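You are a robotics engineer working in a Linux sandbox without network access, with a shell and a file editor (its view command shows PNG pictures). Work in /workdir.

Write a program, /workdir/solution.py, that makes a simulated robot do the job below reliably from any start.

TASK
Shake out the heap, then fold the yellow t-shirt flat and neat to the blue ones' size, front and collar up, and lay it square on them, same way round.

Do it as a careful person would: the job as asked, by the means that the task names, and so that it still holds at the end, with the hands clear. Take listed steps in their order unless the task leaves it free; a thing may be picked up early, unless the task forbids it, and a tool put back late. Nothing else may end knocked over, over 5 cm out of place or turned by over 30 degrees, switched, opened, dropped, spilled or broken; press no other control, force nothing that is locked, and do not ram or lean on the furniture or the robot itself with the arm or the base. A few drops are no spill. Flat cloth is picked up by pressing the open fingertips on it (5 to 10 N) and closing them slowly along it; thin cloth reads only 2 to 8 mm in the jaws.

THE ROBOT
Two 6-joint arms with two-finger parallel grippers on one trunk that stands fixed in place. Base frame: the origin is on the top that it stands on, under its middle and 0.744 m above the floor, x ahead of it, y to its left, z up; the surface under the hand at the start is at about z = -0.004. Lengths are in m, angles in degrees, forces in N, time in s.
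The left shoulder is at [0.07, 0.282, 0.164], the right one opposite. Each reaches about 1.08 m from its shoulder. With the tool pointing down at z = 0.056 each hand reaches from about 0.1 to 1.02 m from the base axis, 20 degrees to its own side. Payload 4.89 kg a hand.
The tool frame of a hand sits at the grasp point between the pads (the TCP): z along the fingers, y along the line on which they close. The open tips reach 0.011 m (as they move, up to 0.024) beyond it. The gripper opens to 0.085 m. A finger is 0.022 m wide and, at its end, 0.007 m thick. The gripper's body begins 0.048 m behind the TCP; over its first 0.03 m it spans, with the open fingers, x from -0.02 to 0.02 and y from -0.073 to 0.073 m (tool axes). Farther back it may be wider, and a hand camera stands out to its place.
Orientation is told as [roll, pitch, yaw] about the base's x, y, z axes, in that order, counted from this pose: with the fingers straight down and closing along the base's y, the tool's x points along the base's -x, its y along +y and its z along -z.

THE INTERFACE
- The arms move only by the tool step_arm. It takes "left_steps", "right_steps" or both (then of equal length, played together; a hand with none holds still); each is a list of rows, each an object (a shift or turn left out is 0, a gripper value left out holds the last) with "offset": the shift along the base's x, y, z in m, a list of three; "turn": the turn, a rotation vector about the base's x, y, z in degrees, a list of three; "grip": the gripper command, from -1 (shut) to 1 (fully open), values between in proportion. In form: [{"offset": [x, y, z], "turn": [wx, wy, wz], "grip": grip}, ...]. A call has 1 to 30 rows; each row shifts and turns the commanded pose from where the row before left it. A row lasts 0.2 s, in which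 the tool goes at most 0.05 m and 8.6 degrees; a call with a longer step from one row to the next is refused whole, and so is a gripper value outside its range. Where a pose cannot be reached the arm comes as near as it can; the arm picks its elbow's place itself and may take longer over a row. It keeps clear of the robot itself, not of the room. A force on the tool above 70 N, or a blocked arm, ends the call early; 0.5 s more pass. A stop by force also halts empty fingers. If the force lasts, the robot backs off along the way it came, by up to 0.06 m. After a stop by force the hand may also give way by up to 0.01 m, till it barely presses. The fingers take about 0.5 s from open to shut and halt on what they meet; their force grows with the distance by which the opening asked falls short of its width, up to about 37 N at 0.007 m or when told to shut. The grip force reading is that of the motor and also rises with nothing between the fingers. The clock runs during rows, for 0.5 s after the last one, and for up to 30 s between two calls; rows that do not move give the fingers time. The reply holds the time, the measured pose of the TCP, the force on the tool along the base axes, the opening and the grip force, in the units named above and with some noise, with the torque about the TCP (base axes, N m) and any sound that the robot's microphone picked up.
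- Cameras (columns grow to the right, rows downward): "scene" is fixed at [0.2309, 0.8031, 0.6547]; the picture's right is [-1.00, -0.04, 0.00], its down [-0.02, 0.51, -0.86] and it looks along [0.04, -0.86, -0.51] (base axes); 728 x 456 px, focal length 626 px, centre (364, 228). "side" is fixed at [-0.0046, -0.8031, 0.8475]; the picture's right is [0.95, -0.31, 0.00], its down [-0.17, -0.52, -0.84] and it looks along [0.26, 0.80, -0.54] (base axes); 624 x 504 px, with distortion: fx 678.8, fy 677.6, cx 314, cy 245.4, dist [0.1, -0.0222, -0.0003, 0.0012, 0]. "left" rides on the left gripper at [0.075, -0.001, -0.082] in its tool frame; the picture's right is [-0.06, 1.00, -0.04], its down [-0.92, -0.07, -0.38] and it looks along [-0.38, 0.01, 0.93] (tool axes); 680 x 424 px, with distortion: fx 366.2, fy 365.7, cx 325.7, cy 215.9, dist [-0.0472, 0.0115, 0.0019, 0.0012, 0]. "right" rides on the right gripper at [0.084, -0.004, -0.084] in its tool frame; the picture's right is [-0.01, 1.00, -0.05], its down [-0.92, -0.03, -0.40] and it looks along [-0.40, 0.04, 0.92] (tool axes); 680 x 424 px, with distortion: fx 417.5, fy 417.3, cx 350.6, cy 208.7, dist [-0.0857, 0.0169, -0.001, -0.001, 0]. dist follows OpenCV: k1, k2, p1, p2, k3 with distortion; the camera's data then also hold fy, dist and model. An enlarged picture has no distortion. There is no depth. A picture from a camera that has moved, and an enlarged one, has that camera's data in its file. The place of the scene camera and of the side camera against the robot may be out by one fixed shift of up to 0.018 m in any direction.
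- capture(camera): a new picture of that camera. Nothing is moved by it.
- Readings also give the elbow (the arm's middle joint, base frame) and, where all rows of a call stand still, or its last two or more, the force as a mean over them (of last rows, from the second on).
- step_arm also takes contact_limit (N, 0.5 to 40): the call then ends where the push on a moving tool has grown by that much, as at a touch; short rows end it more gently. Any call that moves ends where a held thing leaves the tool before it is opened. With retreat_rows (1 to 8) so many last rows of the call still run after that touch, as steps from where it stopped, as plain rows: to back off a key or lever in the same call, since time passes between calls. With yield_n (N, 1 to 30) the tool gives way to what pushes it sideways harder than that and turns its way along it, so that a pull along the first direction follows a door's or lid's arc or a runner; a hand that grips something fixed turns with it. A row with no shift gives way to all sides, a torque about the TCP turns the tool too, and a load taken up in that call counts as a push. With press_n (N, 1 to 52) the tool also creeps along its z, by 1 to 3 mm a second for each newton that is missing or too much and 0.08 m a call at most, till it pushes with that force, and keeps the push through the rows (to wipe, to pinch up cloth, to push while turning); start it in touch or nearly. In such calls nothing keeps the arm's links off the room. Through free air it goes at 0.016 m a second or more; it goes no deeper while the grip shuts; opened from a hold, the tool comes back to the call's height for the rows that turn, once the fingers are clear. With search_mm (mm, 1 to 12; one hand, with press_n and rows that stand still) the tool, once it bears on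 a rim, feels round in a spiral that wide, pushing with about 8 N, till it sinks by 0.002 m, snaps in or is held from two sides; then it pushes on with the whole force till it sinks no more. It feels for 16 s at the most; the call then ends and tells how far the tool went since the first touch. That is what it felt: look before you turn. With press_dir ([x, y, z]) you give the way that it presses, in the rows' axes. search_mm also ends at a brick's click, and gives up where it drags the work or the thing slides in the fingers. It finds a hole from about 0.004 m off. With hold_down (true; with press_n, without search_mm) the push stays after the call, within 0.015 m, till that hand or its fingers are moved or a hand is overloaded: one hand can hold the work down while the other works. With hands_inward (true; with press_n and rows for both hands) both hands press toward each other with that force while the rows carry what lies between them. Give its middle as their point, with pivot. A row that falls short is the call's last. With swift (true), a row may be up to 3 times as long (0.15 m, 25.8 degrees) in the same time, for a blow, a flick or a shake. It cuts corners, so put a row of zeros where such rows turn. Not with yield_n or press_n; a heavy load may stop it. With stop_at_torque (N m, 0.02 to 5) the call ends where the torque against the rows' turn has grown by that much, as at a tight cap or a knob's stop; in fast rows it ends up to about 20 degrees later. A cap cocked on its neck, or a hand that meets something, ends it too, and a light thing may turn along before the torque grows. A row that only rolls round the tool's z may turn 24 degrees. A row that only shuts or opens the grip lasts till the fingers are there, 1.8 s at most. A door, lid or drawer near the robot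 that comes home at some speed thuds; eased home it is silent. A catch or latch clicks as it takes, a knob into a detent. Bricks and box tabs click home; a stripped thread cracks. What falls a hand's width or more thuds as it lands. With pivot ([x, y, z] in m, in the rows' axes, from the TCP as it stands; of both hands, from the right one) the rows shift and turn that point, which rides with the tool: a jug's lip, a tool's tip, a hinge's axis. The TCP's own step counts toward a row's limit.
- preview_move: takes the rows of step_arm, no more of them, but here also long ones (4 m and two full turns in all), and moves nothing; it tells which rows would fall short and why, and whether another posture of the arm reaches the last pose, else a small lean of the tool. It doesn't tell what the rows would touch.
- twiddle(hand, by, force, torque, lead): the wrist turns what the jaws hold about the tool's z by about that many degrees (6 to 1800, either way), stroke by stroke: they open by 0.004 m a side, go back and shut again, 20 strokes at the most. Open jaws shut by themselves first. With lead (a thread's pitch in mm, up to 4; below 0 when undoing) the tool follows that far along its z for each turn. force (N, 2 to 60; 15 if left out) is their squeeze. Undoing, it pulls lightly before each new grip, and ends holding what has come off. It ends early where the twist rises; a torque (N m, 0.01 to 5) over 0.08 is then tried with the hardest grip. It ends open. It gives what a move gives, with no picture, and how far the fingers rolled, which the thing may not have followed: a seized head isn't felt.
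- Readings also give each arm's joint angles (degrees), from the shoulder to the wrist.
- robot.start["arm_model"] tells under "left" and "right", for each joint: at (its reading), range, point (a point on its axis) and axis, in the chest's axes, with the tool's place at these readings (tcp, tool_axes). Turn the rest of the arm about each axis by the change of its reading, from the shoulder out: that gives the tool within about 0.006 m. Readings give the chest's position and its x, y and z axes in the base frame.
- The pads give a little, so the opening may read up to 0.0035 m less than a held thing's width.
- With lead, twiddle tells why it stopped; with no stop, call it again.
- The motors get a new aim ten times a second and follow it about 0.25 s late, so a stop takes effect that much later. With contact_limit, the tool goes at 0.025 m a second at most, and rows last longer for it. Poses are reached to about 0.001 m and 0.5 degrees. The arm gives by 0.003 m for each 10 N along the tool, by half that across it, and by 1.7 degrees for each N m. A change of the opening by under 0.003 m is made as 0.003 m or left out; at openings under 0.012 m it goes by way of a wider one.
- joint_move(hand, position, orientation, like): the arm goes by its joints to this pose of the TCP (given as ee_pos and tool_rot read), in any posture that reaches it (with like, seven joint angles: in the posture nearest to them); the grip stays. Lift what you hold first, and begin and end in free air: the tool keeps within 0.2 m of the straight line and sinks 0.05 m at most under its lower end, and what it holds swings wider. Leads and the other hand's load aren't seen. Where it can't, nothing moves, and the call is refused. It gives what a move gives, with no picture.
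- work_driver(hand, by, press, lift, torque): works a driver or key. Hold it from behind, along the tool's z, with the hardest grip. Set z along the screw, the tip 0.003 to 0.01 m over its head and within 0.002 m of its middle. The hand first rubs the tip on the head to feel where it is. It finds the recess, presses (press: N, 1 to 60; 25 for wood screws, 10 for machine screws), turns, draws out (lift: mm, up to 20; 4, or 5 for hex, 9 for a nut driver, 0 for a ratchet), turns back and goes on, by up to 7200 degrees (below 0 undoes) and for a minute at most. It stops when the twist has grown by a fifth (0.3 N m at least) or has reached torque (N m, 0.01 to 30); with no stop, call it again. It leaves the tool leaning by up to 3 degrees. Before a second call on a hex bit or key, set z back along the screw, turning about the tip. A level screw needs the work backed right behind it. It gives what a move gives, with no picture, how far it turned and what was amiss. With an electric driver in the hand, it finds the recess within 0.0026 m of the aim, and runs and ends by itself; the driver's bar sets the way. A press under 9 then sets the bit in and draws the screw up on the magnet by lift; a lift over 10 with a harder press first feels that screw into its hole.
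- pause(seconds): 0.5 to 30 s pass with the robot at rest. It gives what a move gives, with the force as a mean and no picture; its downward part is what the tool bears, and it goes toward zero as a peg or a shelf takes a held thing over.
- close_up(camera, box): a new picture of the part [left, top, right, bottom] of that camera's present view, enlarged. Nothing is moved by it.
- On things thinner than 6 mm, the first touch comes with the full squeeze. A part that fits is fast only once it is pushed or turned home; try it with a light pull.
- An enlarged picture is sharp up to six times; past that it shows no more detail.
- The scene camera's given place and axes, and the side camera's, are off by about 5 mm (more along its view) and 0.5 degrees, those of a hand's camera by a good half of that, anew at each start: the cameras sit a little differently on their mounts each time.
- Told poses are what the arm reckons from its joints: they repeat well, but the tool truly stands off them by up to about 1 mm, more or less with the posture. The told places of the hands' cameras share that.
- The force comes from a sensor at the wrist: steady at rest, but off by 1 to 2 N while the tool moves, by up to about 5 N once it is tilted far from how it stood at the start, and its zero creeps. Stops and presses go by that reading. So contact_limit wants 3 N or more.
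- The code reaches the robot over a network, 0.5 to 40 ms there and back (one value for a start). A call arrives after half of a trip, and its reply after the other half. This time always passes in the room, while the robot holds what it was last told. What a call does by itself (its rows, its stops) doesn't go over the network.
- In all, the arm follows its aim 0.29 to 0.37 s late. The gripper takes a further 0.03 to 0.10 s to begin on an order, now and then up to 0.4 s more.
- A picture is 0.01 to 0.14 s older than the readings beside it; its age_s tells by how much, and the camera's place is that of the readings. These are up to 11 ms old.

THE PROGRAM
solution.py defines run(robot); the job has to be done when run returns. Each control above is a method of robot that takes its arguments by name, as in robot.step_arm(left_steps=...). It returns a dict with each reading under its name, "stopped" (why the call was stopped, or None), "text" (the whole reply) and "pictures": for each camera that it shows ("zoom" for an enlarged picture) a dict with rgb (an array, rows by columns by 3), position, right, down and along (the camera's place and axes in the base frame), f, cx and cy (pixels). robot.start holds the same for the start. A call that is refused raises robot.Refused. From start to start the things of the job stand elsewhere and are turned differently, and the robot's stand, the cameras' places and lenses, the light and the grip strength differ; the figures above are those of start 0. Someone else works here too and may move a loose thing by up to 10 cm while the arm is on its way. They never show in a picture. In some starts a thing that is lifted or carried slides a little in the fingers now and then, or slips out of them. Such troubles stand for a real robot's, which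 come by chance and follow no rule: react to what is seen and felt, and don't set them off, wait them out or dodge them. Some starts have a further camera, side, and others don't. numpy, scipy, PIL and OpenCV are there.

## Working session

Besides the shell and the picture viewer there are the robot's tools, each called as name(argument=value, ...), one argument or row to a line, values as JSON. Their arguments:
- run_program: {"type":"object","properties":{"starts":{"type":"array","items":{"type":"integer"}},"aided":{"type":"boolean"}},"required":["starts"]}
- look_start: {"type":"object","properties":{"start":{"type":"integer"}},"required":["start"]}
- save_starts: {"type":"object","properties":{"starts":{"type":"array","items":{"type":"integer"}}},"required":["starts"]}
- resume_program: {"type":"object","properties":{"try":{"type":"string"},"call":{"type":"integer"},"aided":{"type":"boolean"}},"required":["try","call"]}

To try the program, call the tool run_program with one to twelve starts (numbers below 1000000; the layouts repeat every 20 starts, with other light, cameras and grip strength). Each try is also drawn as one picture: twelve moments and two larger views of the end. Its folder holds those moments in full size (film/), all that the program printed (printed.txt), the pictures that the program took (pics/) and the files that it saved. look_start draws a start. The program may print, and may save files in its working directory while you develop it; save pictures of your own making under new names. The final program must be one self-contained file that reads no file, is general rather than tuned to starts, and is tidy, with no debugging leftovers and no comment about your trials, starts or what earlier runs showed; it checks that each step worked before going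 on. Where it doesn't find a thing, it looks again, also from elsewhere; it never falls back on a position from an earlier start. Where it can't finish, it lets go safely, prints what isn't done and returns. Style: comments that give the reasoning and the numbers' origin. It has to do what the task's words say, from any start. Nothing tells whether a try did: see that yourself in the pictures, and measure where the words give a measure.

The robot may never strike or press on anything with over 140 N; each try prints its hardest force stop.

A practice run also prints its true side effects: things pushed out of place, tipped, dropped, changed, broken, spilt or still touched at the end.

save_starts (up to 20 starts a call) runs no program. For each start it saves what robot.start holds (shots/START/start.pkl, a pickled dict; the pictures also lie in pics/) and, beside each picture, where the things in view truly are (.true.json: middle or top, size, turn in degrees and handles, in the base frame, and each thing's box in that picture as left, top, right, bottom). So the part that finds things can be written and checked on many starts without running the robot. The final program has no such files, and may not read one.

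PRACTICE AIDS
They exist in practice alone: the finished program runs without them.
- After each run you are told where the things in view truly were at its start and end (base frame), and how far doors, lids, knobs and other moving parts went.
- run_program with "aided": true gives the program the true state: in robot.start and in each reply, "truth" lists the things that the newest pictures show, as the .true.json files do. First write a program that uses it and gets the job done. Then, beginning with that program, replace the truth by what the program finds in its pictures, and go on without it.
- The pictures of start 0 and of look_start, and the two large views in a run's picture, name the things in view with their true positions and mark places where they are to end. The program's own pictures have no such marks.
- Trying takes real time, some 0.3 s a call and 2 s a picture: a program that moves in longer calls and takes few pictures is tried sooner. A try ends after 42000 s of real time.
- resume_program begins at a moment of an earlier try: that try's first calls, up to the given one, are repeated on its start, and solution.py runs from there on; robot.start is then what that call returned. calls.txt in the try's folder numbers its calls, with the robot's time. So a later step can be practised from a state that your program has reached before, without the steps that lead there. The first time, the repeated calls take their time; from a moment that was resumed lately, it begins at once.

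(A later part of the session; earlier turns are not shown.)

```bash
cd /workdir && cat src/50_motion.py src/55_plan.py src/57_look.py src/60_hands.py
```

```text
# ---------------------------------------------------------------------------- moving
# Both hands' poses go together as a "stance", an array of 2 by 6, left first.
PLAIN_ROW = (0.048, 8.3)  # m and degrees a row, just inside step_arm's limits
TRAVEL_ROW = (0.1, 20.0)  # in swift calls
CARRY_ROW = (0.085, 16.0)
LAY_ROW = (0.06, 12.0)
FOLD_ROW = (0.042, 12.0)
# Easy poses all round each arm's base, for a hand to wait in or to pass through.
RESTS = {hand: np.array([pose(BASE[hand][:2] + radius * direction(a), z, a) for radius in (0.3, 0.4, 0.5)
                         for a in range(-90, 91, 20) for z in (0.25, 0.4, 0.55)]) for hand in HANDS}


def grip_for(opening):
    return float(np.clip(2 * opening / FULL_OPEN - 1, -1, 1))


def blend(stances, row=PLAIN_ROW):
    """The stances after each row on the straight ways from one given stance to the next."""
    out = []
    for a, b in zip(stances[:-1], stances[1:]):
        change = np.asarray(b) - a
        rows = max(np.linalg.norm(change[..., :3], axis=-1).max() / row[0],
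                   np.linalg.norm(change[..., 3:], axis=-1).max() * 1.15 / row[1])
        count = max(1, math.ceil(rows - 1e-6))
        out += [a + change * k / count for k in range(1, count + 1)]
    return np.array(out)


def by_hand(stances):
    return {hand: np.asarray(stances)[..., i, :] for i, hand in enumerate(HANDS)}


class Arms:
    """Drives both arms and keeps track of the stance that they were told to take."""

    def __init__(self, robot):
        self.robot, self.reading = robot, robot.start
        self.stance = self.measured()

    def measured(self):
        stance = []
        for hand in HANDS:
            turned = Rotation.from_euler("xyz", self.reading[hand + "_tool_rot"], degrees=True)
            wrist = turned.apply(UP)
            lean = unit(wrist[:2]) * math.degrees(math.acos(min(1.0, wrist[2])))
            upright = Rotation.from_rotvec([lean[1], -lean[0], 0], degrees=True) * turned
            joints = self.reading[hand + "_joint angles"]
            yaw = SIDE[hand] * (joints[-1] - joints[0])  # roughly; this tells which full turn is meant
            yaw += wrap(upright.as_rotvec(degrees=True)[2] - yaw)
            stance.append([*self.reading[hand + "_ee_pos"], yaw, *lean])
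        return np.array(stance)

    def upward_forces(self):
        return np.array([self.reading[hand + "_ft_force"][2] for hand in HANDS], float)

    def opening(self, hand):
        return self.reading[hand + "_opening"]

    def rows(self, stances):
        rows = {}
        for hand, path in by_hand([self.stance, *stances]).items():
            axes = tool_axes(path)
            turns = Rotation.from_matrix(axes[1:] @ axes[:-1].transpose(0, 2, 1)).as_rotvec(degrees=True)
            rows[hand + "_steps"] = [{"offset": offset.tolist(), "turn": turn.tolist()}
                                     for offset, turn in zip(np.diff(path[:, :3], axis=0), turns)]
        return rows

    def play(self, stances, openings=None, hands=HANDS, retries=2, **options):
        """One row for each stance. Raises Failed if the arms are stopped or keep falling short."""
        for first in range(0, len(stances), 30):
            part = np.array(stances[first:first + 30])
            rows = self.rows(part)
            for hand, opening in (openings or {}).items():
                for row, width in zip(rows[hand + "_steps"], np.atleast_1d(opening)[first:]):
                    row["grip"] = grip_for(width)
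            try:
                self.reading = self.robot.step_arm(**{h + "_steps": rows[h + "_steps"] for h in hands}, **options)
            except self.robot.Refused as refusal:
                raise Failed(f"a move was refused: {refusal}") from refusal
            stopped, short = self.reading["stopped"], "out of reach" in self.reading["text"]
            self.stance = self.measured() if stopped or short else part[-1]
            if short and retries and not stopped:
                # In a long row one hand may run up on the place that the other is just leaving.
                reached = first + np.abs((part - self.stance) * [1, 1, 1, 0.005, 0.005, 0.005]).sum((1, 2)).argmin()
                rest = blend([self.stance, *stances[min(reached + 1, len(stances) - 1):]], (0.02, 5.0))
                self.play(rest, {h: np.ravel(o)[-1] for h, o in (openings or {}).items()}, hands, retries - 1, **options)
            elif short or (stopped and "contact_limit" not in options):
                raise Failed(stopped or "a pose was out of reach")
            if stopped or short:
                return


def find_route(room, start, goal, floor):
    """Stances that lead from start to goal clear of everything. A hand that changes its place
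    crosses over with its TCP at the height floor or above, if it has room to rise."""
    travels = np.abs(goal - start)[:, [0, 1, 3]].max(1) > 0.005
    needed = min(0.004, room.clearance(by_hand([start, goal])).min() - 0.002)

    def free(a, b):
        return room.is_free([a, b], needed)

    def raised(stance):
        high = np.array(stance)
        high[travels, 2] = np.maximum(high[travels, 2], floor)
        return high

    # Two trees of ways grow at random from both ends until a straight move joins them.
    trees = [[[raised(end) if free(end, raised(end)) else end]] for end in (start, goal)]
    way = [trees[0][0][0], trees[1][0][0]]
    way = way if free(*way) else None
    for attempt in range(3000):
        if way:
            break
        tree, other_tree = trees[attempt % 2], trees[1 - attempt % 2]
        branch = tree[RANDOM.integers(len(tree)) * (RANDOM.random() < 0.7)]
        boldness = min(1, attempt / 60)
        aim = np.where(RANDOM.random((2, 1)) < boldness / 2, [RANDOM.choice(RESTS[h]) for h in HANDS], other_tree[0][0])
        shift = (aim - branch[-1]) * RANDOM.choice([0, 0, 0.3, 0.6, 1], (2, 1))
        shift += RANDOM.normal(size=(2, 6)) * [0.1, 0.1, 0.1, 20, 6, 6] * boldness * RANDOM.random((2, 1))
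        stance = branch[-1] + shift
        stance[:, 2] = np.maximum(stance[:, 2], floor)
        if free(branch[-1], stance):
            tree.append(branch + [stance])
            nearest = sorted(other_tree, key=lambda other: len(blend([stance, other[-1]])))[:2]
            way = next((tree[-1] + other[::-1] for other in [other_tree[0], *nearest] if free(stance, other[-1])), None)
            way = way and way[::-1 if attempt % 2 else 1]
    if not way:
        raise Failed("the arms have no free way to their next place")
    route, i = [start, way[0]], 0
    while i < len(way) - 1:
        i = next(j for j in range(len(way) - 1, i, -1) if j == i + 1 or free(way[i], way[j]))
        route.append(way[i])
    return [start] + [b for a, b in zip(route, route[1:] + [goal]) if np.abs(b - a).max() > 1e-6]


# ---------------------------------------------------------------------------- planning a move with cloth
# A "track" lists the poses of one pair of fingertips during a move: open on the cloth, shut, along
# the way, where they let go, and where they have stroked the cloth flat. The planner picks the hand
# for each track, which way round it grips, and the lean at each step that is nearest to the track's
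# and keeps the arms clear. It adds a pose drawn back from the cloth at both ends.
LEANS = np.array([lean for lean in itertools.product((0, -10, 10, -19, 19, -31, 31, -45, 45, -60, 60), repeat=2)
                  if math.hypot(*lean) <= 60], float)  # sideways, and toward the outer finger
# With this much more yaw, leaning toward a finger turns the hand just about the rim that it holds.
LEAN_YAWS = -2 * np.degrees(np.arctan(np.tan(np.radians(LEANS) / 2).prod(1)))
LEAN_CHANGES = ((LEANS[:, None] - LEANS) ** 2).sum(-1) / 40 ** 2
# Hands that are close together keep their sideways lean, or they would fan out the layers they hold.
ROLL_CHANGES = np.abs(LEANS[:, None, 0] - LEANS[:, 0]) / 3
# Both fingertips have to be near the table to pinch, so the hand may hardly lean along its jaws:
# least of all inward, which lifts the outer finger over the lowest layers of cloth.
PINCH_COSTS = np.where((LEANS[:, 1] >= -10) & (LEANS[:, 1] < 20) & (np.abs(LEANS[:, 0]) < 35),
                       np.maximum(LEANS[:, 1] / 10, -LEANS[:, 1] / 2) ** 2 + (LEANS[:, 0] / 22) ** 4, np.inf)
MARGIN = 0.006  # kept at a track's poses, so that the ways between them are clear too
SHUT_REACH = tip_reach(0.0)
RELEASE = 0.022  # the opening that frees the cloth without disturbing it
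Plan = collections.namedtuple("Plan", "cost hands stances")
# For each lean: a step's own cost, the least cost from there to the track's end, poses and balls.
Step = collections.namedtuple("Step", "costs to_go poses balls")


def from_tips(tips, openings=0.0):
    """TCP poses that bring the fingertips, with their lowest corner, to these poses."""
    poses = np.array(tips, float)
    axes = tool_axes(poses)
    poses[..., :3] -= SHUT_REACH * axes[..., 2]
    poses[..., 2] += 0.011 * np.abs(axes[..., 2, 0]) + (0.007 + openings / 2) * np.abs(axes[..., 2, 1])
    return poses


def steps_of(room, hand, track, turn, pinches, opening, changes):
    """The Steps of a track with the grip turned so far, or None if one of them can't be taken."""
    openings = np.full(len(track) + 1 + pinches, opening)
    openings[:2] += 2 * np.linalg.norm(track[1, :2] - track[0, :2]) * pinches
    openings[-2:] = RELEASE
    track = np.vstack([track[:int(pinches)], track, track[-1:]])
    tips = np.tile(track, (len(LEANS), 1, 1))
    tips[..., 3] += turn + LEAN_YAWS[:, None]
    sideways = direction(track[:, 3])
    tips[..., 4:] = LEANS[:, None, :1] * sideways + LEANS[:, None, 1:] * perp(sideways)
    misses = ((tips[..., 4:] - track[:, 4:]) ** 2).sum(-1) / 30 ** 2
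    poses = from_tips(tips, openings)
    for end in (0, -1) if pinches else (-1,):
        poses[:, end, :3] += 0.02 * UP - 0.03 * tool_axes(poses[:, end])[..., 2]
    balls, gaps = room.arm_clearance(hand, poses.reshape(-1, 6))
    balls, costs = balls.reshape(*misses.shape, -1, 3), np.where(gaps.reshape(misses.shape) >= MARGIN, misses, np.inf)
    costs[:, 0] += PINCH_COSTS if pinches else 0
    steps = []
    # The lean stays the same from coming down to shutting, and from letting go to drawing back.
    for part in np.split(np.arange(len(track)), range(3 if pinches else 1, len(track) - 2))[::-1]:
        own, later = costs[:, part].sum(1), (changes + steps[0].to_go).min(1) if steps else 0.0
        steps.insert(0, Step(own, own + later, poses[:, part], balls[:, part]))
    return steps if np.isfinite(steps[0].to_go.min()) else None


def pair_up(room, left_steps, right_steps, changes, limit):
    """Cheap leans that keep the arms apart, found step by step: (cost, stances), or None."""
    total, stances, before = 0.0, [], None
    for left, right in zip(left_steps, right_steps):
        so_far = total + (changes[before[0]][:, None] + changes[before[1]] if before else 0 * changes)
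        costs = so_far + left.to_go[:, None] + right.to_go
        order = np.argsort(costs, axis=None)[:(costs < limit).sum()]

        def apart():
            for batch in np.split(order, [1, 40, 250, 800]):
                i, j = np.unravel_index(batch, costs.shape)
                clear = arms_gap(left.balls[i], right.balls[j]).min(1) >= MARGIN
                yield from list(zip(i[clear], j[clear]))[:16:2]

        for before in apart():
            part = np.stack([left.poses[before[0]], right.poses[before[1]]], 1)
            if not stances or room.is_free([stances[-1], part[0]]):
                break
        else:
            return None
        total = so_far[before] + left.costs[before[0]] + right.costs[before[1]]
        stances += list(part)
    return total, np.array(stances)


def resting_poses(room, hand, now):
    """Where an idle hand may wait, the nearest first."""
    poses = np.vstack([RESTS[hand], now]) if now[2] > 0.15 else RESTS[hand]
    poses = poses[room.arm_clearance(hand, poses)[1] >= MARGIN]
    return poses[np.argsort(np.linalg.norm(poses[:, :3] - now[:3], axis=1))]


def with_idle_hand(room, hand, poses, stance, gap=0.08):
    """Stances for one hand's poses, with the other hand waiting well out of the way; or None."""
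    idle = OTHER[hand]
    way = blend([poses[0], *poses], (0.05, 15.0))
    balls = arm_balls(hand, way)[0]
    for rest in resting_poses(room, idle, by_hand(stance)[idle]):
        rest_balls = arm_balls(idle, rest)[0]
        over_cloth = np.linalg.norm(rest_balls[0, FRONT, None, :2] - way[:, :2], axis=-1).min() < 0.2
        if not over_cloth and arms_gap(balls, rest_balls).min() >= MARGIN and \
                ball_gap(balls, BALL_RADII, rest_balls[:, FRONT], BALL_RADII[FRONT] + gap).min() >= 0:
            return np.array([[p if h == hand else rest for h in HANDS] for p in poses])
    return None


def plan_tracks(room, tracks, stance, holders=None, limit=np.inf, opening=0.0):
    """The cheapest Plan under the limit, or None. The tracks begin with a pinch, unless the holders
    grip the cloth already, or the fingers keep an opening."""
    best, tracks, pinches = None, np.array(tracks), not (holders or opening)
    # No finger may come down on the pile or the robot's feet. Within 3.5 cm, their links may nudge the pile.
    fingers = np.concatenate([2 * tracks[:, :1] - tracks[:, 1:2], tracks], 1)
    gaps = np.where(fingers[..., 2] < room.table_z + PILE_HEIGHT, sample(room.space, fingers[..., :2]), np.inf)
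    if gaps[:, :3].min() < 0.012:
        return None
    crowding = (max(0.035 - gaps.min(), 0) / 0.01) ** 2
    limit -= crowding
    changes = LEAN_CHANGES + ROLL_CHANGES * (0 < np.linalg.norm(tracks[0, 1, :2] - tracks[-1, 1, :2]) < 0.2)
    for hands in [holders] if holders else itertools.permutations(HANDS, len(tracks)):
        ways = {}
        for hand, track in zip(hands, tracks):
            if holders:
                turns = [180.0 * round((by_hand(stance)[hand][3] - track[0, 3]) / 180)]
            else:
                middle = 180.0 * math.floor((heading(track[0, :2] - BASE[hand][:2]) - track[:, 3].mean()) / 180)
                turns = [middle, middle + 180] if all(ways.values()) else []
            ways[hand] = list(filter(None, (steps_of(room, hand, track, turn, pinches, opening, changes) for turn in turns)))
        for chosen in itertools.product(*(ways[hand] for hand in HANDS if hand in ways)):
            cost = sum(steps[0].to_go.min() for steps in chosen)
            if cost >= limit:
                continue
            if len(chosen) == 2:
                cost, stances = pair_up(room, *chosen, changes, limit) or (np.inf, None)
            else:
                poses = np.vstack([step.poses[step.to_go.argmin()] for step in chosen[0]])
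                stances = with_idle_hand(room, hands[0], poses, stance)
            if stances is not None and (len(chosen) == 2 or room.is_free(stances)):
                best, limit = Plan(cost + crowding, tuple(hands), stances), cost
    return best


def plan_near(room, tracks, stance):
    """A Plan for the tracks, or else for tracks up to 8 mm beside them, which take the cloth just
    as far by another spot; or None."""
    for distance in np.linspace(0, 0.008, 25):
        shifted = np.array(tracks)
        shifted[..., :2] += distance * direction(shifted[..., 3] + RANDOM.uniform(0, 360, (len(tracks), 1)))
        plan = plan_tracks(room, shifted, stance)
        if plan:
            return plan
    return None


# ---------------------------------------------------------------------------- where to look from

class HandCamera:
    """Foresees a hand camera's view from one of its pictures and the hand's pose at that time."""

    def __init__(self, picture, then):
        self.picture = picture
        self.place = (picture["position"] - then[:3]) @ tool_axes(then)
        self.axes = {name: picture[name] @ tool_axes(then) for name in ("right", "down", "along")}

    def at(self, tool):
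        axes = tool_axes(tool)
        return dict(self.picture, position=tool[:3] + axes @ self.place,
                    **{name: axes @ axis for name, axis in self.axes.items()})

    def aimed(self, eyes, target, yaws):
        """The hand's poses that put the camera at these places. The fingers cover the picture's
        lower corners, so the target goes a little above its middle."""
        middle = unit(self.axes["along"] - 0.1 * self.axes["down"])
        poses = np.zeros((len(eyes), 6))
        poses[:, 3] = yaws
        for _ in range(6):
            poses[:, 4:] -= perp(np.degrees(np.cross(tool_axes(poses) @ middle, unit(target - eyes))))
        poses[:, :3] = eyes - tool_axes(poses) @ self.place
        return poses


def plan_look(room, cameras, stance, area):
    """The hand and the stance that show the most of a polygon on the table, from nearly above."""
    rim = rim_points(area)[0]
    points = np.c_[rim, np.zeros(len(rim))]
    target = (points.min(0) + points.max(0)) / 2
    shifts = np.arange(-0.2, 0.21, 0.1)
    choices = np.array(list(itertools.product(shifts, shifts, (0.48, 0.56, 0.64, 0.72, 0.8), range(-150, 151, 30))))
    eyes, options = target + choices[:, :3], []
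    # A second look from where a camera stands already would only repeat the mistakes of the first.
    present = [cameras[hand].at(now)["position"] for hand, now in by_hand(stance).items()]
    repeats = np.linalg.norm((eyes[:, None] - present) * [1, 1, 0.45], axis=-1).min(1) < 0.12
    for hand, camera in cameras.items():
        poses = camera.aimed(eyes, target, choices[:, 3])
        change = poses - by_hand(stance)[hand]
        costs = (np.linalg.norm(choices[:, :2], axis=1) + 0.6 * choices[:, 2] + repeats
                 + 0.15 * np.linalg.norm(change[:, :2], axis=1) + np.abs(change[:, 3]) / 900)
        options += [(costs[i], hand, poses[i]) for i in np.flatnonzero(room.arm_clearance(hand, poses)[1] > 0.015)]
    best = (np.inf, None, None)
    for cost, hand, tool in sorted(options, key=lambda option: option[0])[:500]:
        if cost >= best[0]:
            break
        picture = cameras[hand].at(tool)
        pixels = project(picture, points).astype(np.float32)[None]

        def total(hidden):
            return cost + 20 * (1 - cv2.remap(np.uint8(~hidden), pixels, None, cv2.INTER_NEAREST).mean())

        if total(hidden_by_fingers(picture, tool)) < best[0]:
            stances = with_idle_hand(room, hand, [tool], stance, 0.15)
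            if stances is not None:
                option = (total(hidden_by_robot(picture, hand, by_hand(stances[0]))), hand, stances[0])
                best = min(best, option, key=lambda one: one[0])
    return best[1:]


def plan_half_turn(room, camera, hand, stance, xy):
    """Two stances that turn a camera half round on a spot nearly above xy; or None."""
    shifts = np.arange(-0.15, 0.16, 0.05)
    choices = np.array(list(itertools.product(shifts, shifts, [0.0], range(-240, 61, 30))))
    targets = np.append(xy, 0) + choices[:, :3]
    pairs = np.stack([camera.aimed(targets + 0.54 * UP, targets, choices[:, 3] + turn) for turn in (0, 180)], 1)
    free = (room.arm_clearance(hand, pairs.reshape(-1, 6))[1] > 0.015).reshape(-1, 2).all(1)
    order = np.argsort(np.linalg.norm(choices[:, :2], axis=1) + np.abs(choices[:, 3] + 90) / 900)
    options = (with_idle_hand(room, hand, pair, stance) for pair in pairs[order[free[order]]])
    return next((stances for stances in options if stances is not None), None)

# ---------------------------------------------------------------------------- handling cloth
GIVE = 0.0003  # how far the arm gives along the tool for each newton


def backed_off(stance, hands, back, up=0.0):
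    """The stance with these hands drawn back along their fingers, and raised."""
    stance = np.array(stance)
    for i in map(HANDS.index, hands):
        stance[i, :3] += up * UP - back * tool_axes(stance[i])[:, 2]
    return stance


class Hands(Arms):
    """The moves that all steps are made of."""

    room = None

    def travel(self, goal, floor=0.16, openings=None):
        route = find_route(self.room, self.stance, goal, self.room.table_z + floor)
        # Swift rows cut corners, so each corner is given twice, which makes a row of rest.
        self.play(blend([route[0], *np.repeat(route[1:-1], 2, 0), route[-1]], TRAVEL_ROW), openings, swift=True)

    def follow(self, stances, row=PLAIN_ROW, openings=None):
        swift = {"swift": True} if row[0] > PLAIN_ROW[0] or row[1] > PLAIN_ROW[1] else {}
        self.play(blend([self.stance, *stances], row), openings, **swift)

    def holds_cloth(self, hand, thickness=0.0005):
        return thickness < self.opening(hand) < 0.018

    def pinch(self, plan, floor=0.11, thickness=0.0005):
        """The inner finger holds the cloth still while the outer one sweeps its rim up. For that
        the hand moves inward by half of what the fingers close. Tells whether each hand has caught
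        that thickness of cloth; if not, they have let go again."""
        above, at, shut = plan.stances[:3].copy()
        wide = {hand: 2 * np.linalg.norm(by_hand(shut - at)[hand][:2]) + 0.004 for hand in plan.hands}
        self.travel(above, floor, wide)
        unloaded = self.upward_forces()
        # The tips should press with 5 to 8 N; much harder, they stick and jack the hand up as they close.
        for heights in ((0.022, 0.007, 0.0), [0.0], [0.0]):
            self.follow([backed_off(at, plan.hands, 0.0, up) for up in heights])
            forces = self.upward_forces() - unloaded
            lacking = np.minimum(np.clip(forces, 5, 8) - forces, 5) * np.isin(HANDS, plan.hands)
            at[:, 2], shut[:, 2] = at[:, 2] - GIVE * lacking, shut[:, 2] - GIVE * lacking
            if -2 < lacking.min() and lacking.max() < 3:
                break
        # The last squeeze drives cloth under the fingertips, so the hand eases off the table for it.
        shares, rises = np.array([0.25, 0.5, 0.75, 1.0, 1.0]), (0, 0, 0, 0.002, 0.004)
        self.play([backed_off(at + (shut - at) * share, plan.hands, 0.0, up) for share, up in zip(shares, rises)],
                  {hand: wide[hand] * (1 - shares) for hand in plan.hands})
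        if all(self.holds_cloth(hand, thickness) for hand in plan.hands):
            return True
        self.play([backed_off(shut + (at - shut) * share, plan.hands, 0.0, 0.004) for share in shares[:-1]],
                  {hand: wide[hand] * shares for hand in plan.hands})
        self.follow([above])
        return False

    def finish(self, plan, first, row, opening=RELEASE):
        """Follows the plan from this stance on, lets go, strokes the cloth flat and draws back."""
        self.follow(plan.stances[first:-2], row)
        self.follow(plan.stances[-3:], (0.025, 8.0), {hand: [max(RELEASE, opening / 2), opening] for hand in plan.hands})

    def stroke(self, track, opening=RELEASE):
        """Smooths the cloth along a track, if a hand can get there. The next look tells how it lies."""
        plan = plan_tracks(self.room, [track], self.stance, opening=opening)
        try:
            if plan:
                self.travel(plan.stances[0], 0.09, {plan.hands[0]: opening})
                self.follow(plan.stances[1:], (0.03, 8.0))
        except Failed:
            self.let_go()

    def pat(self, spots, across, height):
        """Presses the cloth down to this height, with a fingertip on either side of each spot."""
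        self.stroke([pose(spot, self.room.table_z + height + up, heading(across) - 90)
                     for spot in spots for up in (0.04, 0, 0, 0.04)], 2 * RELEASE)

    def shake(self):
        """Jerks the hands down and up, so that what clings together falls apart."""
        top = self.stance
        low = backed_off(top, filter(self.holds_cloth, HANDS), 0.0, -0.07)
        if self.room.is_free([top, low]):
            self.play([low, top] * 3, swift=True)

    def pull_taut(self):
        """Moves the hands apart until the cloth pulls, and gives the width at which it hangs straight."""
        def tips():
            return self.stance[:, :3] + SHUT_REACH * tool_axes(self.stance)[..., 2]

        apart = np.outer([1, -1], pose(unit(tips()[0] - tips()[1]), 0))
        way = self.stance + np.arange(1, 9)[:, None, None] * 0.005 * apart
        way = way[np.minimum.accumulate(self.room.clearance(by_hand(way))) > 0]
        self.play(way, contact_limit=3.0)
        return np.linalg.norm(tips()[0] - tips()[1]) - 0.015 * bool(self.reading["stopped"])

    def let_go(self):
        """Sets down whatever is held, right where the hands are, and draws them back from it."""
        holders = np.array([self.holds_cloth(hand) for hand in HANDS])
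        for height in (0.08, 0.16, 0.3) if holders.any() else ():
            low = self.stance.copy()
            low[holders & (low[:, 2] > height), 2] = height
            if self.room.is_free([self.stance, low]):
                self.follow([low])
                break
        shut = [hand for hand in HANDS if self.opening(hand) < 0.018]
        if shut:
            self.play([self.stance], {hand: 2 * RELEASE for hand in shut})
        down = [hand for hand, now in by_hand(self.stance).items() if now[2] < 0.1]
        if down:
            self.follow([backed_off(self.stance, down, 0.04, 0.03)])
```

```bash
cd /workdir && cat src/65_tracks.py src/67_places.py src/70_eyes.py
```

```text
# ---------------------------------------------------------------------------- the fingertips' tracks
# A Hold is a place on the cloth's rim, the direction out of the cloth there, how much cloth goes
# into the jaws, and how high over the table it lies.
Hold = collections.namedtuple("Hold", "rim out bite height", defaults=[0.0])
BITE = 0.028  # leaves over a centimetre between the pads even if the rim is misjudged by as much
FOLD_BITE = 0.036
BULGE = 0.006  # how far the round of a side fold stands out beyond its line
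TAPER = 0.007  # each side goes in this much farther at the hem, which flares out when the shirt is lifted
OVERLAP = 0.018  # the hem is laid so far beyond the collar; lifting the shirt rolls it back under it


def held_point(hold):
    return hold.rim - (hold.bite - 0.002) * hold.out


def pinch_poses(hold, table_z):
    """Open with the outer finger 2 cm off the cloth, then shut. 2 mm under the top make 5 to 10 N."""
    yaw, opening, top = heading(hold.out) - 90, hold.bite + 0.02, table_z + hold.height
    return [pose(held_point(hold) + (opening / 2 - 0.002) * hold.out, top - 0.002, yaw),
            pose(held_point(hold), top - 0.001, yaw)]


def fold_track(hold, point, inward, table_z, thickness, beneath=0.0):
    """Carries the rim in a low arc over a fold of this thickness that is to run through point, and onto
    what lies beneath. The fingers lean over so that the cloth in them falls the right way."""
    radius = (point - held_point(hold)) @ inward
    foot = held_point(hold) + radius * inward
    track = pinch_poses(hold, table_z)
    landing = 1 - 0.6 * thickness / radius  # the round of the fold takes up some cloth
    for ahead, up, lean in ((-0.6, 0.55, 0), (0.1, 0.75, 15), (0.7 * landing, 0.4, 35), (landing, 0, 45)):
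        track.append(pose(foot + ahead * radius * inward, table_z + thickness + up * radius, track[0][3], lean * inward))
    track[-1][2] += beneath
    return np.array(track + [track[-1] + pose(0.7 * hold.bite * inward, 0.003)])


def carrying_tracks(holds, table_z, ahead=None, stops=(), width=None):
    """Pinches at the holds, lifts them and carries them like a bar. On the way to the first stop it
    turns until the first hold is on the left of ahead; one hand alone turns its jaws that way.
    A stop gives the bar's middle, its height over the table, and how far the hands lean ahead."""
    points = np.array([held_point(hold) for hold in holds])
    start, offsets = points.mean(0), points - points.mean(0)
    way = [(start - 0.04 * np.mean([hold.out for hold in holds], 0), 0.15, 0.0, np.zeros(2))]
    if stops:
        if len(holds) == 2:
            turn = wrap(heading(perp(ahead)) - heading(offsets[0]))
        else:
            turn = wrap(heading(ahead) - heading(holds[0].out), 180)
        way += [(start + share * (stops[0][0] - start), min(stops[0][1], ceiling), share * turn, np.zeros(2))
                for share, ceiling in ((0.33, 0.3), (0.67, 0.45))]  # near its base, an arm can't raise its hand far
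        way += [(middle, height, turn, lean * ahead) for middle, height, lean in stops]
    return np.array([pinch_poses(hold, table_z)
                     + [pose(placed(offset, middle, direction(turn)), table_z + height, heading(hold.out) - 90 + turn, lean)
                        for middle, height, turn, lean in way]
                     for hold, offset in zip(holds, offsets if width is None else unit(offsets) * width / 2)])


def laying_tracks(holds, hanging, end, ahead, table_z, width=None):
    """Lets the shirt hang free, then lays it down along a slope of 45 degrees that ends at end.
    The slope is 3 cm longer than the shirt, which draws out the end that touches first."""
    top, start = hanging + 0.05, end - (hanging + 0.03) * ahead
    stops = [(start, top, 0), ((start + end) / 2, top / 2, 15), (end, 0.012, 30), (end + 0.7 * BITE * ahead, 0.01, 30)]
    return carrying_tracks(holds, table_z, ahead, stops, width)


def side_fold_tracks(shirt, side, width, table_z, beneath, mask=None):
    """Folds one side in by its hem and by the outermost point of its sleeve. Without a mask, the
    shirt is taken to lie just as its outline does; that serves to foresee the move."""
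    out = side * perp(shirt.down)
    hem, sleeve = on_shirt(shirt, np.array([HEM - [0.02, 0], CUFF]) * [1, side])
    if mask is not None:
        rim = outline(mask)
        hem, sleeve = rim_near(mask, hem, out), rim_near(mask, rim[rim @ out > (rim @ out).max() - 0.012].mean(0), out)
    line = shirt.neck + (width / 2 - BULGE) * out
    return [fold_track(Hold(hem, out, BITE), line - TAPER * out, -out, table_z, 0.014),
            fold_track(Hold(sleeve, out, BITE), line, -out, table_z, 0.014, beneath)]


def cuff_track(bend, out, top, tuck):
    """Strokes over a cuff that is turned back by tuck, on a sleeve that is folded in. The fingers rise
    toward the end, so that they leave the cuff behind."""
    return [pose(bend + before * out, top + up, heading(out))
            for before, up in ((tuck + 0.015, 0.045), (tuck + 0.015, 0), (0.025, 0), (-0.035, 0.016))]


def end_holds(parcel, inset, bite, mask):
    """Holds inside both corners of the end away from the collar, equally far from the middle."""
    ends = placed([[-parcel.length / 2, side * (parcel.width / 2 - inset)] for side in (1, -1)], parcel.middle, parcel.up)
    rims = ends if mask is None else [rim_near(mask, end, -parcel.up) for end in ends]
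    return [Hold(rim, -parcel.up, np.clip(bite + (end - rim) @ parcel.up, 0.02, 0.06)) for rim, end in zip(rims, ends)]


def half_fold_tracks(strip, table_z, mask=None):
    """Folds the hem up to the collar, along the line through the middles of the strip's two halves."""
    if mask is not None:
        upper = (MAP_XY[mask] - strip.middle) @ strip.up > 0
        top, bottom = MAP_XY[mask][upper].mean(0, float), MAP_XY[mask][~upper].mean(0, float)
        up = unit(top - bottom)
        strip = strip._replace(middle=top + (strip.middle - top) @ up * up, up=up)
    line = strip.middle + (OVERLAP / 2 + 0.006) * strip.up  # the round takes up 12 mm of cloth
    return [fold_track(hold, line, strip.up, table_z, 0.022) for hold in end_holds(strip, 0.018 + TAPER, BITE, mask)]


def stacking_tracks(parcel, pile, table_z, mask=None):
    """Lifts the folded shirt by its fold and lays it down the other way up. The collar and the hem
    hang a little down the pile's side and are drawn up over its edge as the hands swing away from
    there, which keeps the shirt taut."""
    holds, ahead = end_holds(parcel, 0.021, FOLD_BITE, mask), -pile.up
    hanging, edge = parcel.length - FOLD_BITE, pile.middle - parcel.length / 2 * ahead
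    stops = [(edge - 0.03 * ahead, PILE_HEIGHT + hanging + 0.04, 0)]
    for angle, short, lean in ((-3, 0.015, 0), (30, 0.015, 15), (60, 0.007, 10), (85, -0.002, 0)):
        up, forward = (hanging - short) * direction(angle)
        stops.append((edge + forward * ahead, PILE_HEIGHT + up, lean))
    stops.append((stops[-1][0] + 0.7 * FOLD_BITE * ahead, PILE_HEIGHT + 0.012, 0))
    return carrying_tracks(holds, table_z, ahead, stops)


# ---------------------------------------------------------------------------- where to lay the shirt
# The free table is hardly larger than the shirt, and both hands can work close together only in
# some directions. So the shirt is always laid where the moves that follow are possible.
Place = collections.namedtuple("Place", "cost origin along")
LINE_LENGTH = 0.49  # the shirt's diagonal, less the bite: so far it hangs down from one corner
SPREAD_LENGTH = 0.32  # and so far from two corners that lie far apart
WORK_MIDDLE = np.array([0.38, 0.05])  # both hands reach there equally well
IMPOSSIBLE = 90.0  # the cost of a move without a plan; easy ones cost under 10


def rank_places(room, stance, footprint, moves, rounds=4, spread=60.0):
    """The Places for a footprint whose costs lie within spread of the best, in order. moves(origin, along)
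    lists the tracks of the moves that are to follow. They are planned for the roomiest places of each
    direction, and in further rounds for places near the best ones."""
    rim = rim_points(np.array(footprint))[0][::2]
    middle = rim.mean(0)
    rings = np.vstack([rim - middle, 0.8 * (rim - middle)])

    def crowding(centres, turn):
        gaps = sample(room.space, centres[..., None, :] + placed(rings, 0, direction(turn))).min(-1)
        return ((np.maximum(0.05 - gaps, 0) / 0.02) ** 2 + (np.minimum(gaps, 0) / 0.006) ** 2
                + 3 * np.linalg.norm(centres - WORK_MIDDLE, axis=-1))

    def cost_of(spot, bound):
        cost, along = crowding(spot[:2], spot[2]), direction(spot[2])
        for tracks in moves(placed(-middle, spot[:2], along), along):
            plan = cost < bound and plan_tracks(room, tracks, stance, limit=min(IMPOSSIBLE, bound - cost))
            cost += plan.cost if plan else IMPOSSIBLE
        return cost

    centres = MAP_XY[::20, ::20][room.space[::20, ::20] > 0.08].astype(float)
    roomiest = np.stack([np.insert(centres[np.argsort(crowding(centres, turn))], 2, turn, 1) for turn in range(0, 360, 15)], 1)
    spots, fresh, costs = roomiest[0], np.zeros((0, 3)), []
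    scatter = np.array([0.025, 0.025, 7.0])  # about how closely the shirt can be laid
    for done in range(1, rounds + 1):
        spots = np.vstack([spots, roomiest[done % len(roomiest)], fresh])
        for spot in spots[len(costs):]:
            costs.append(cost_of(spot, min(costs, default=np.inf) + spread))
        # A place is only as good as its neighbours, since the shirt may land on any of them.
        near = np.exp(-((wrap(spots[:, None] - spots) / scatter) ** 2).sum(-1))
        means = near @ np.minimum(costs, min(costs) + IMPOSSIBLE) / near.sum(1)
        if means.min() < 6 * done:  # the harder the best place is, the longer the search goes on
            break
        fresh = spots[np.argsort(means)[np.arange(24) ** 2 // 40]]
        fresh += scatter * RANDOM.normal(size=fresh.shape) * RANDOM.uniform(0.3, 1.2, (24, 1))
    return [Place(means[i], placed(-middle, spots[i, :2], direction(spots[i, 2])), direction(spots[i, 2]))
            for i in np.argsort(means) if costs[i] < min(costs) + spread]


def line_places(room, stance, pile):
    """For the shirt drawn out from one corner, which comes to lie at the origin."""
    def moves(origin, along):
        ends = [Hold(origin + 0.02 * along, along, BITE), Hold(origin - 0.46 * along, -along, BITE)]
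        return [carrying_tracks(ends, room.table_z)]

    return rank_places(room, stance, [[0.06, 0], [-0.25, 0.09], [-0.52, 0.04], [-0.52, -0.04], [-0.25, -0.09]], moves)


def spread_places(room, stance, pile):
    """For the shirt laid down by two far corners, with the origin between them. Its hem or its
    shoulders come to lie at the other side; they are taken next."""
    def moves(origin, along):
        pairs = [[(-0.31, -0.14), (-0.31, 0.14)], [(-0.3, -0.01), (-0.13, 0.21)], [(-0.13, -0.21), (-0.3, 0.01)]]
        corners = [Hold(origin + 0.245 * out, out, BITE) for out in (perp(along), -perp(along))]
        # The lay itself counts threefold, since only one of the three pinches is going to be needed.
        return 3 * [laying_tracks(corners, SPREAD_LENGTH, origin, along, room.table_z)] + [
            carrying_tracks([Hold(rim, perp(unit(pair[1] - pair[0])), BITE) for rim in pair], room.table_z)
            for pair in placed(pairs, origin, along)]

    half = np.array([[0, 0.21], [-0.13, 0.22], [-0.32, 0.15]])
    return rank_places(room, stance, np.vstack([half, half[::-1] * [1, -1]]), moves)


def flat_places(room, stance, pile):
    """For the flat shirt that is to be taken up once more by its hem."""
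    def moves(origin, along):
        return [carrying_tracks([Hold(rim, along, BITE) for rim in placed([HEM, HEM * [1, -1]], origin, along)], room.table_z)]

    return rank_places(room, stance, OUTLINE, moves)


def strip_of(shirt, width):
    """The Parcel that the flat shirt makes once its sides are folded in."""
    return Parcel(on_shirt(shirt, [HEM[0] / 2, 0]), -shirt.down, HEM[0] * shirt.size, width)


def halved(strip):
    """The Parcel that a strip makes once its hem is folded up. The round of the fold takes 2 mm off."""
    length = (strip.length + OVERLAP) / 2 - 0.002
    return strip._replace(middle=strip.middle + (strip.length / 2 + OVERLAP - length / 2) * strip.up, length=length)


def folding_moves(shirt, pile, table_z, mask=None):
    """The tracks of all moves from the flat shirt to the pile, as they are to be expected."""
    strip = strip_of(shirt, pile.width)
    return [half_fold_tracks(strip, table_z), stacking_tracks(halved(strip), pile, table_z),
            *(side_fold_tracks(shirt, side, pile.width, table_z, 0.0, mask) for side in (1, -1))]


def folding_places(room, stance, pile):
    """For the flat shirt that is to be folded and stacked from there."""
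    def moves(origin, along):
        return folding_moves(Shirt(origin, along, 1.0, None, None), pile, room.table_z)

    return rank_places(room, stance, OUTLINE, moves, 20, 30.0)


# ---------------------------------------------------------------------------- looking round

def hull_of(points, extra):
    """The convex polygon round these points, wider by extra all round."""
    points = cv2.convexHull(np.float32(points)) + extra * direction(np.arange(0, 360, 45))
    return cv2.convexHull(np.float32(points).reshape(-1, 2))[:, 0].astype(float)


class Observer(Hands):
    """Finds the table, the pile and the shirt with the hands' cameras."""

    def __init__(self, robot):
        super().__init__(robot)
        self.first_stance = self.stance
        self.cameras = {h: HandCamera(robot.start["pictures"][h], now) for h, now in by_hand(self.stance).items()}
        self.camera_errors = {hand: np.zeros(3) for hand in HANDS}  # from the told place to the true one, in tool axes
        self.pile, self.pile_moved = None, False
        self.shirt_area = None  # points that span the place where the shirt should lie now

    def view_from(self, hand, stance, height=0.0):
        self.travel(stance, 0.12, {hand: FULL_OPEN})
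        picture, poses = self.robot.capture(camera=hand)["pictures"][hand], by_hand(self.measured())
        place = picture["position"] + tool_axes(poses[hand]) @ self.camera_errors[hand]
        return View(dict(picture, position=place), hand, poses, self.room.table_z + height)

    def look(self, points, height=0.004, extra=0.035):
        """A View of the place that these points span, or None if no camera can be brought over it."""
        hand, stance = plan_look(self.room, self.cameras, self.stance, hull_of(points, extra))
        return hand and self.view_from(hand, stance, height)

    def calibrate(self, hand, xy):
        """A camera's error shifts all that it sees one way, and the other way once it is turned half round."""
        stances = plan_half_turn(self.room, self.cameras[hand], hand, self.stance, xy)
        if stances is not None:
            one, other = (self.view_from(hand, stance) for stance in stances)
            self.camera_errors[hand] += shift_between(one, other) / 2 @ tool_axes(one.poses[hand])[:2]

    def search(self, what, find, expected, height):
        """Looks where a thing is expected, then over the whole table, until a view shows all of it."""
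        areas = [[(x, y - 0.15), (x, y + 0.15), (x + 0.3, y)] for y in (0.0, -0.35, 0.35) for x in (0.03, 0.3)]
        for area in areas if expected is None else [expected] + areas:
            found = []
            while len(found) < 3:
                view = self.look(area, height, 0.035 + 0.015 * len(found))
                mask = view and find(view)
                if mask is None:
                    break
                area = outline(mask)
                if (sample(np.float32(grow(view.seen, -7) | grow(FEET, 20)), area) < 0.5).sum() < 8:
                    return view, mask
                found.append((view, mask))
            if found:
                return max(found, key=lambda sight: sight[1].sum())
        raise Failed(f"{what} is nowhere to be seen")

    def shirt_in(self, view):
        table = self.room.table(0.25) & view.seen
        table &= ~grow(grow(FEET, 6) & (blur(view.colours()[..., 2], 1.0) < 0.3), 3)  # bare metal isn't warm
        blue = find_blue(view, table)
        # The print on the yellow shirt has some blue too, but no patch of it is 5 cm across.
        pile = blue & (grow(grow(blue, -12), 24) | polygon_mask(corners_of(self.pile, 0.03)))
        self.pile_moved |= area_of(pile & (self.room.space > 0.04)) > 0.001
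        return find_shirt(view, table & ~grow(pile, 3), self.room.grain)

    def pile_in(self, view):
        mask = filled(largest_part(find_blue(view, self.room.table(0.3) & view.seen & ~FEET)))
        return mask if area_of(mask) > 0.01 else None  # far more than the blue in the print

    def find_the_shirt(self, height=0.004):
        view, mask = self.search("the yellow shirt", self.shirt_in, self.shirt_area, height)
        self.shirt_area = outline(mask)
        if self.pile_moved:
            with contextlib.suppress(Failed):
                self.find_the_pile()
            # As long as the shirt may hide a part of the pile, its new place isn't known for sure.
            self.pile_moved = (mask & polygon_mask(corners_of(self.pile, 0.01))).any()
        return view, mask

    def find_the_pile(self):
        expected = None if self.pile is None else corners_of(self.pile)
        self.pile = fit_pile(*self.search("the blue pile", self.pile_in, expected, PILE_HEIGHT))
        self.room.space = depth_inside(self.room.table() & ~FEET & ~polygon_mask(corners_of(self.pile)))

    def find_the_table(self):
        """The wall shows in the hands' first pictures. A look into the far left corner confirms it,
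        and shows where the table ends on the left."""
        views = [View(self.cameras[hand].picture, hand, by_hand(self.first_stance), 0.0) for hand in HANDS]
        normal, distance, length = find_table_edge(views, np.arange(-50, 50, 0.5))
        if length < 0.1:  # too little of it is in sight, so only the place of the hands is known to be free
            normal, distance = direction(0.0), self.first_stance[:, 0].max() + 0.1
        self.room = Room(normal, distance)
        corner = self.look(placed([[distance, 0.2], [distance, 0.6], [0.3, 0.6]], 0, normal), 0.0)
        views += [corner] if corner else []
        normal, distance, length = find_table_edge(views, np.arange(-50, 50, 0.5))
        if length >= 0.1:
            self.room = Room(normal, distance)
        _, distance, length = find_table_edge(views, [heading(self.room.grain)])
        if length >= 0.05:
            self.room.left_edge = max(self.room.left_edge, distance)

    def touch_the_table(self, shirt_mask):
        """Feels the table's height, at a bare spot near the shirt."""
        bare = MAP_XY[::10, ::10][np.minimum(self.room.space, -depth_inside(shirt_mask))[::10, ::10] > 0.09]
        for spot in bare[np.argsort(np.linalg.norm(bare - WORK_MIDDLE, axis=1))]:
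            hand = "left" if spot[1] > 0 else "right"
            # The stand's height varies by 1 cm, so the tips go from 1.6 cm over its level to as far under it.
            way = [pose(spot, tip_reach(0.04) + z, heading(spot - BASE[hand][:2])) for z in (0.04, 0.016, -0.016)]
            stances = with_idle_hand(self.room, hand, way, self.stance)
            if stances is not None and self.room.is_free(stances[:2], MARGIN):
                self.travel(stances[0], 0.16, {hand: 0.04})
                self.follow(stances[1:2])
                self.play(blend(stances[1:], (0.004, 1.0)), hands=[hand], contact_limit=4.0)
                if self.reading["stopped"]:
                    self.room.table_z = by_hand(self.stance)[hand][2] - tip_reach(0.04)
                    self.follow(stances[:1])
                    return
                self.follow(stances[:1])
        raise Failed("the table's top can't be felt")

    def survey(self):
        self.find_the_table()
        self.find_the_pile()
        self.touch_the_table(self.find_the_shirt()[1])
        for hand in HANDS:
            self.calibrate(hand, self.shirt_area.mean(0))
```

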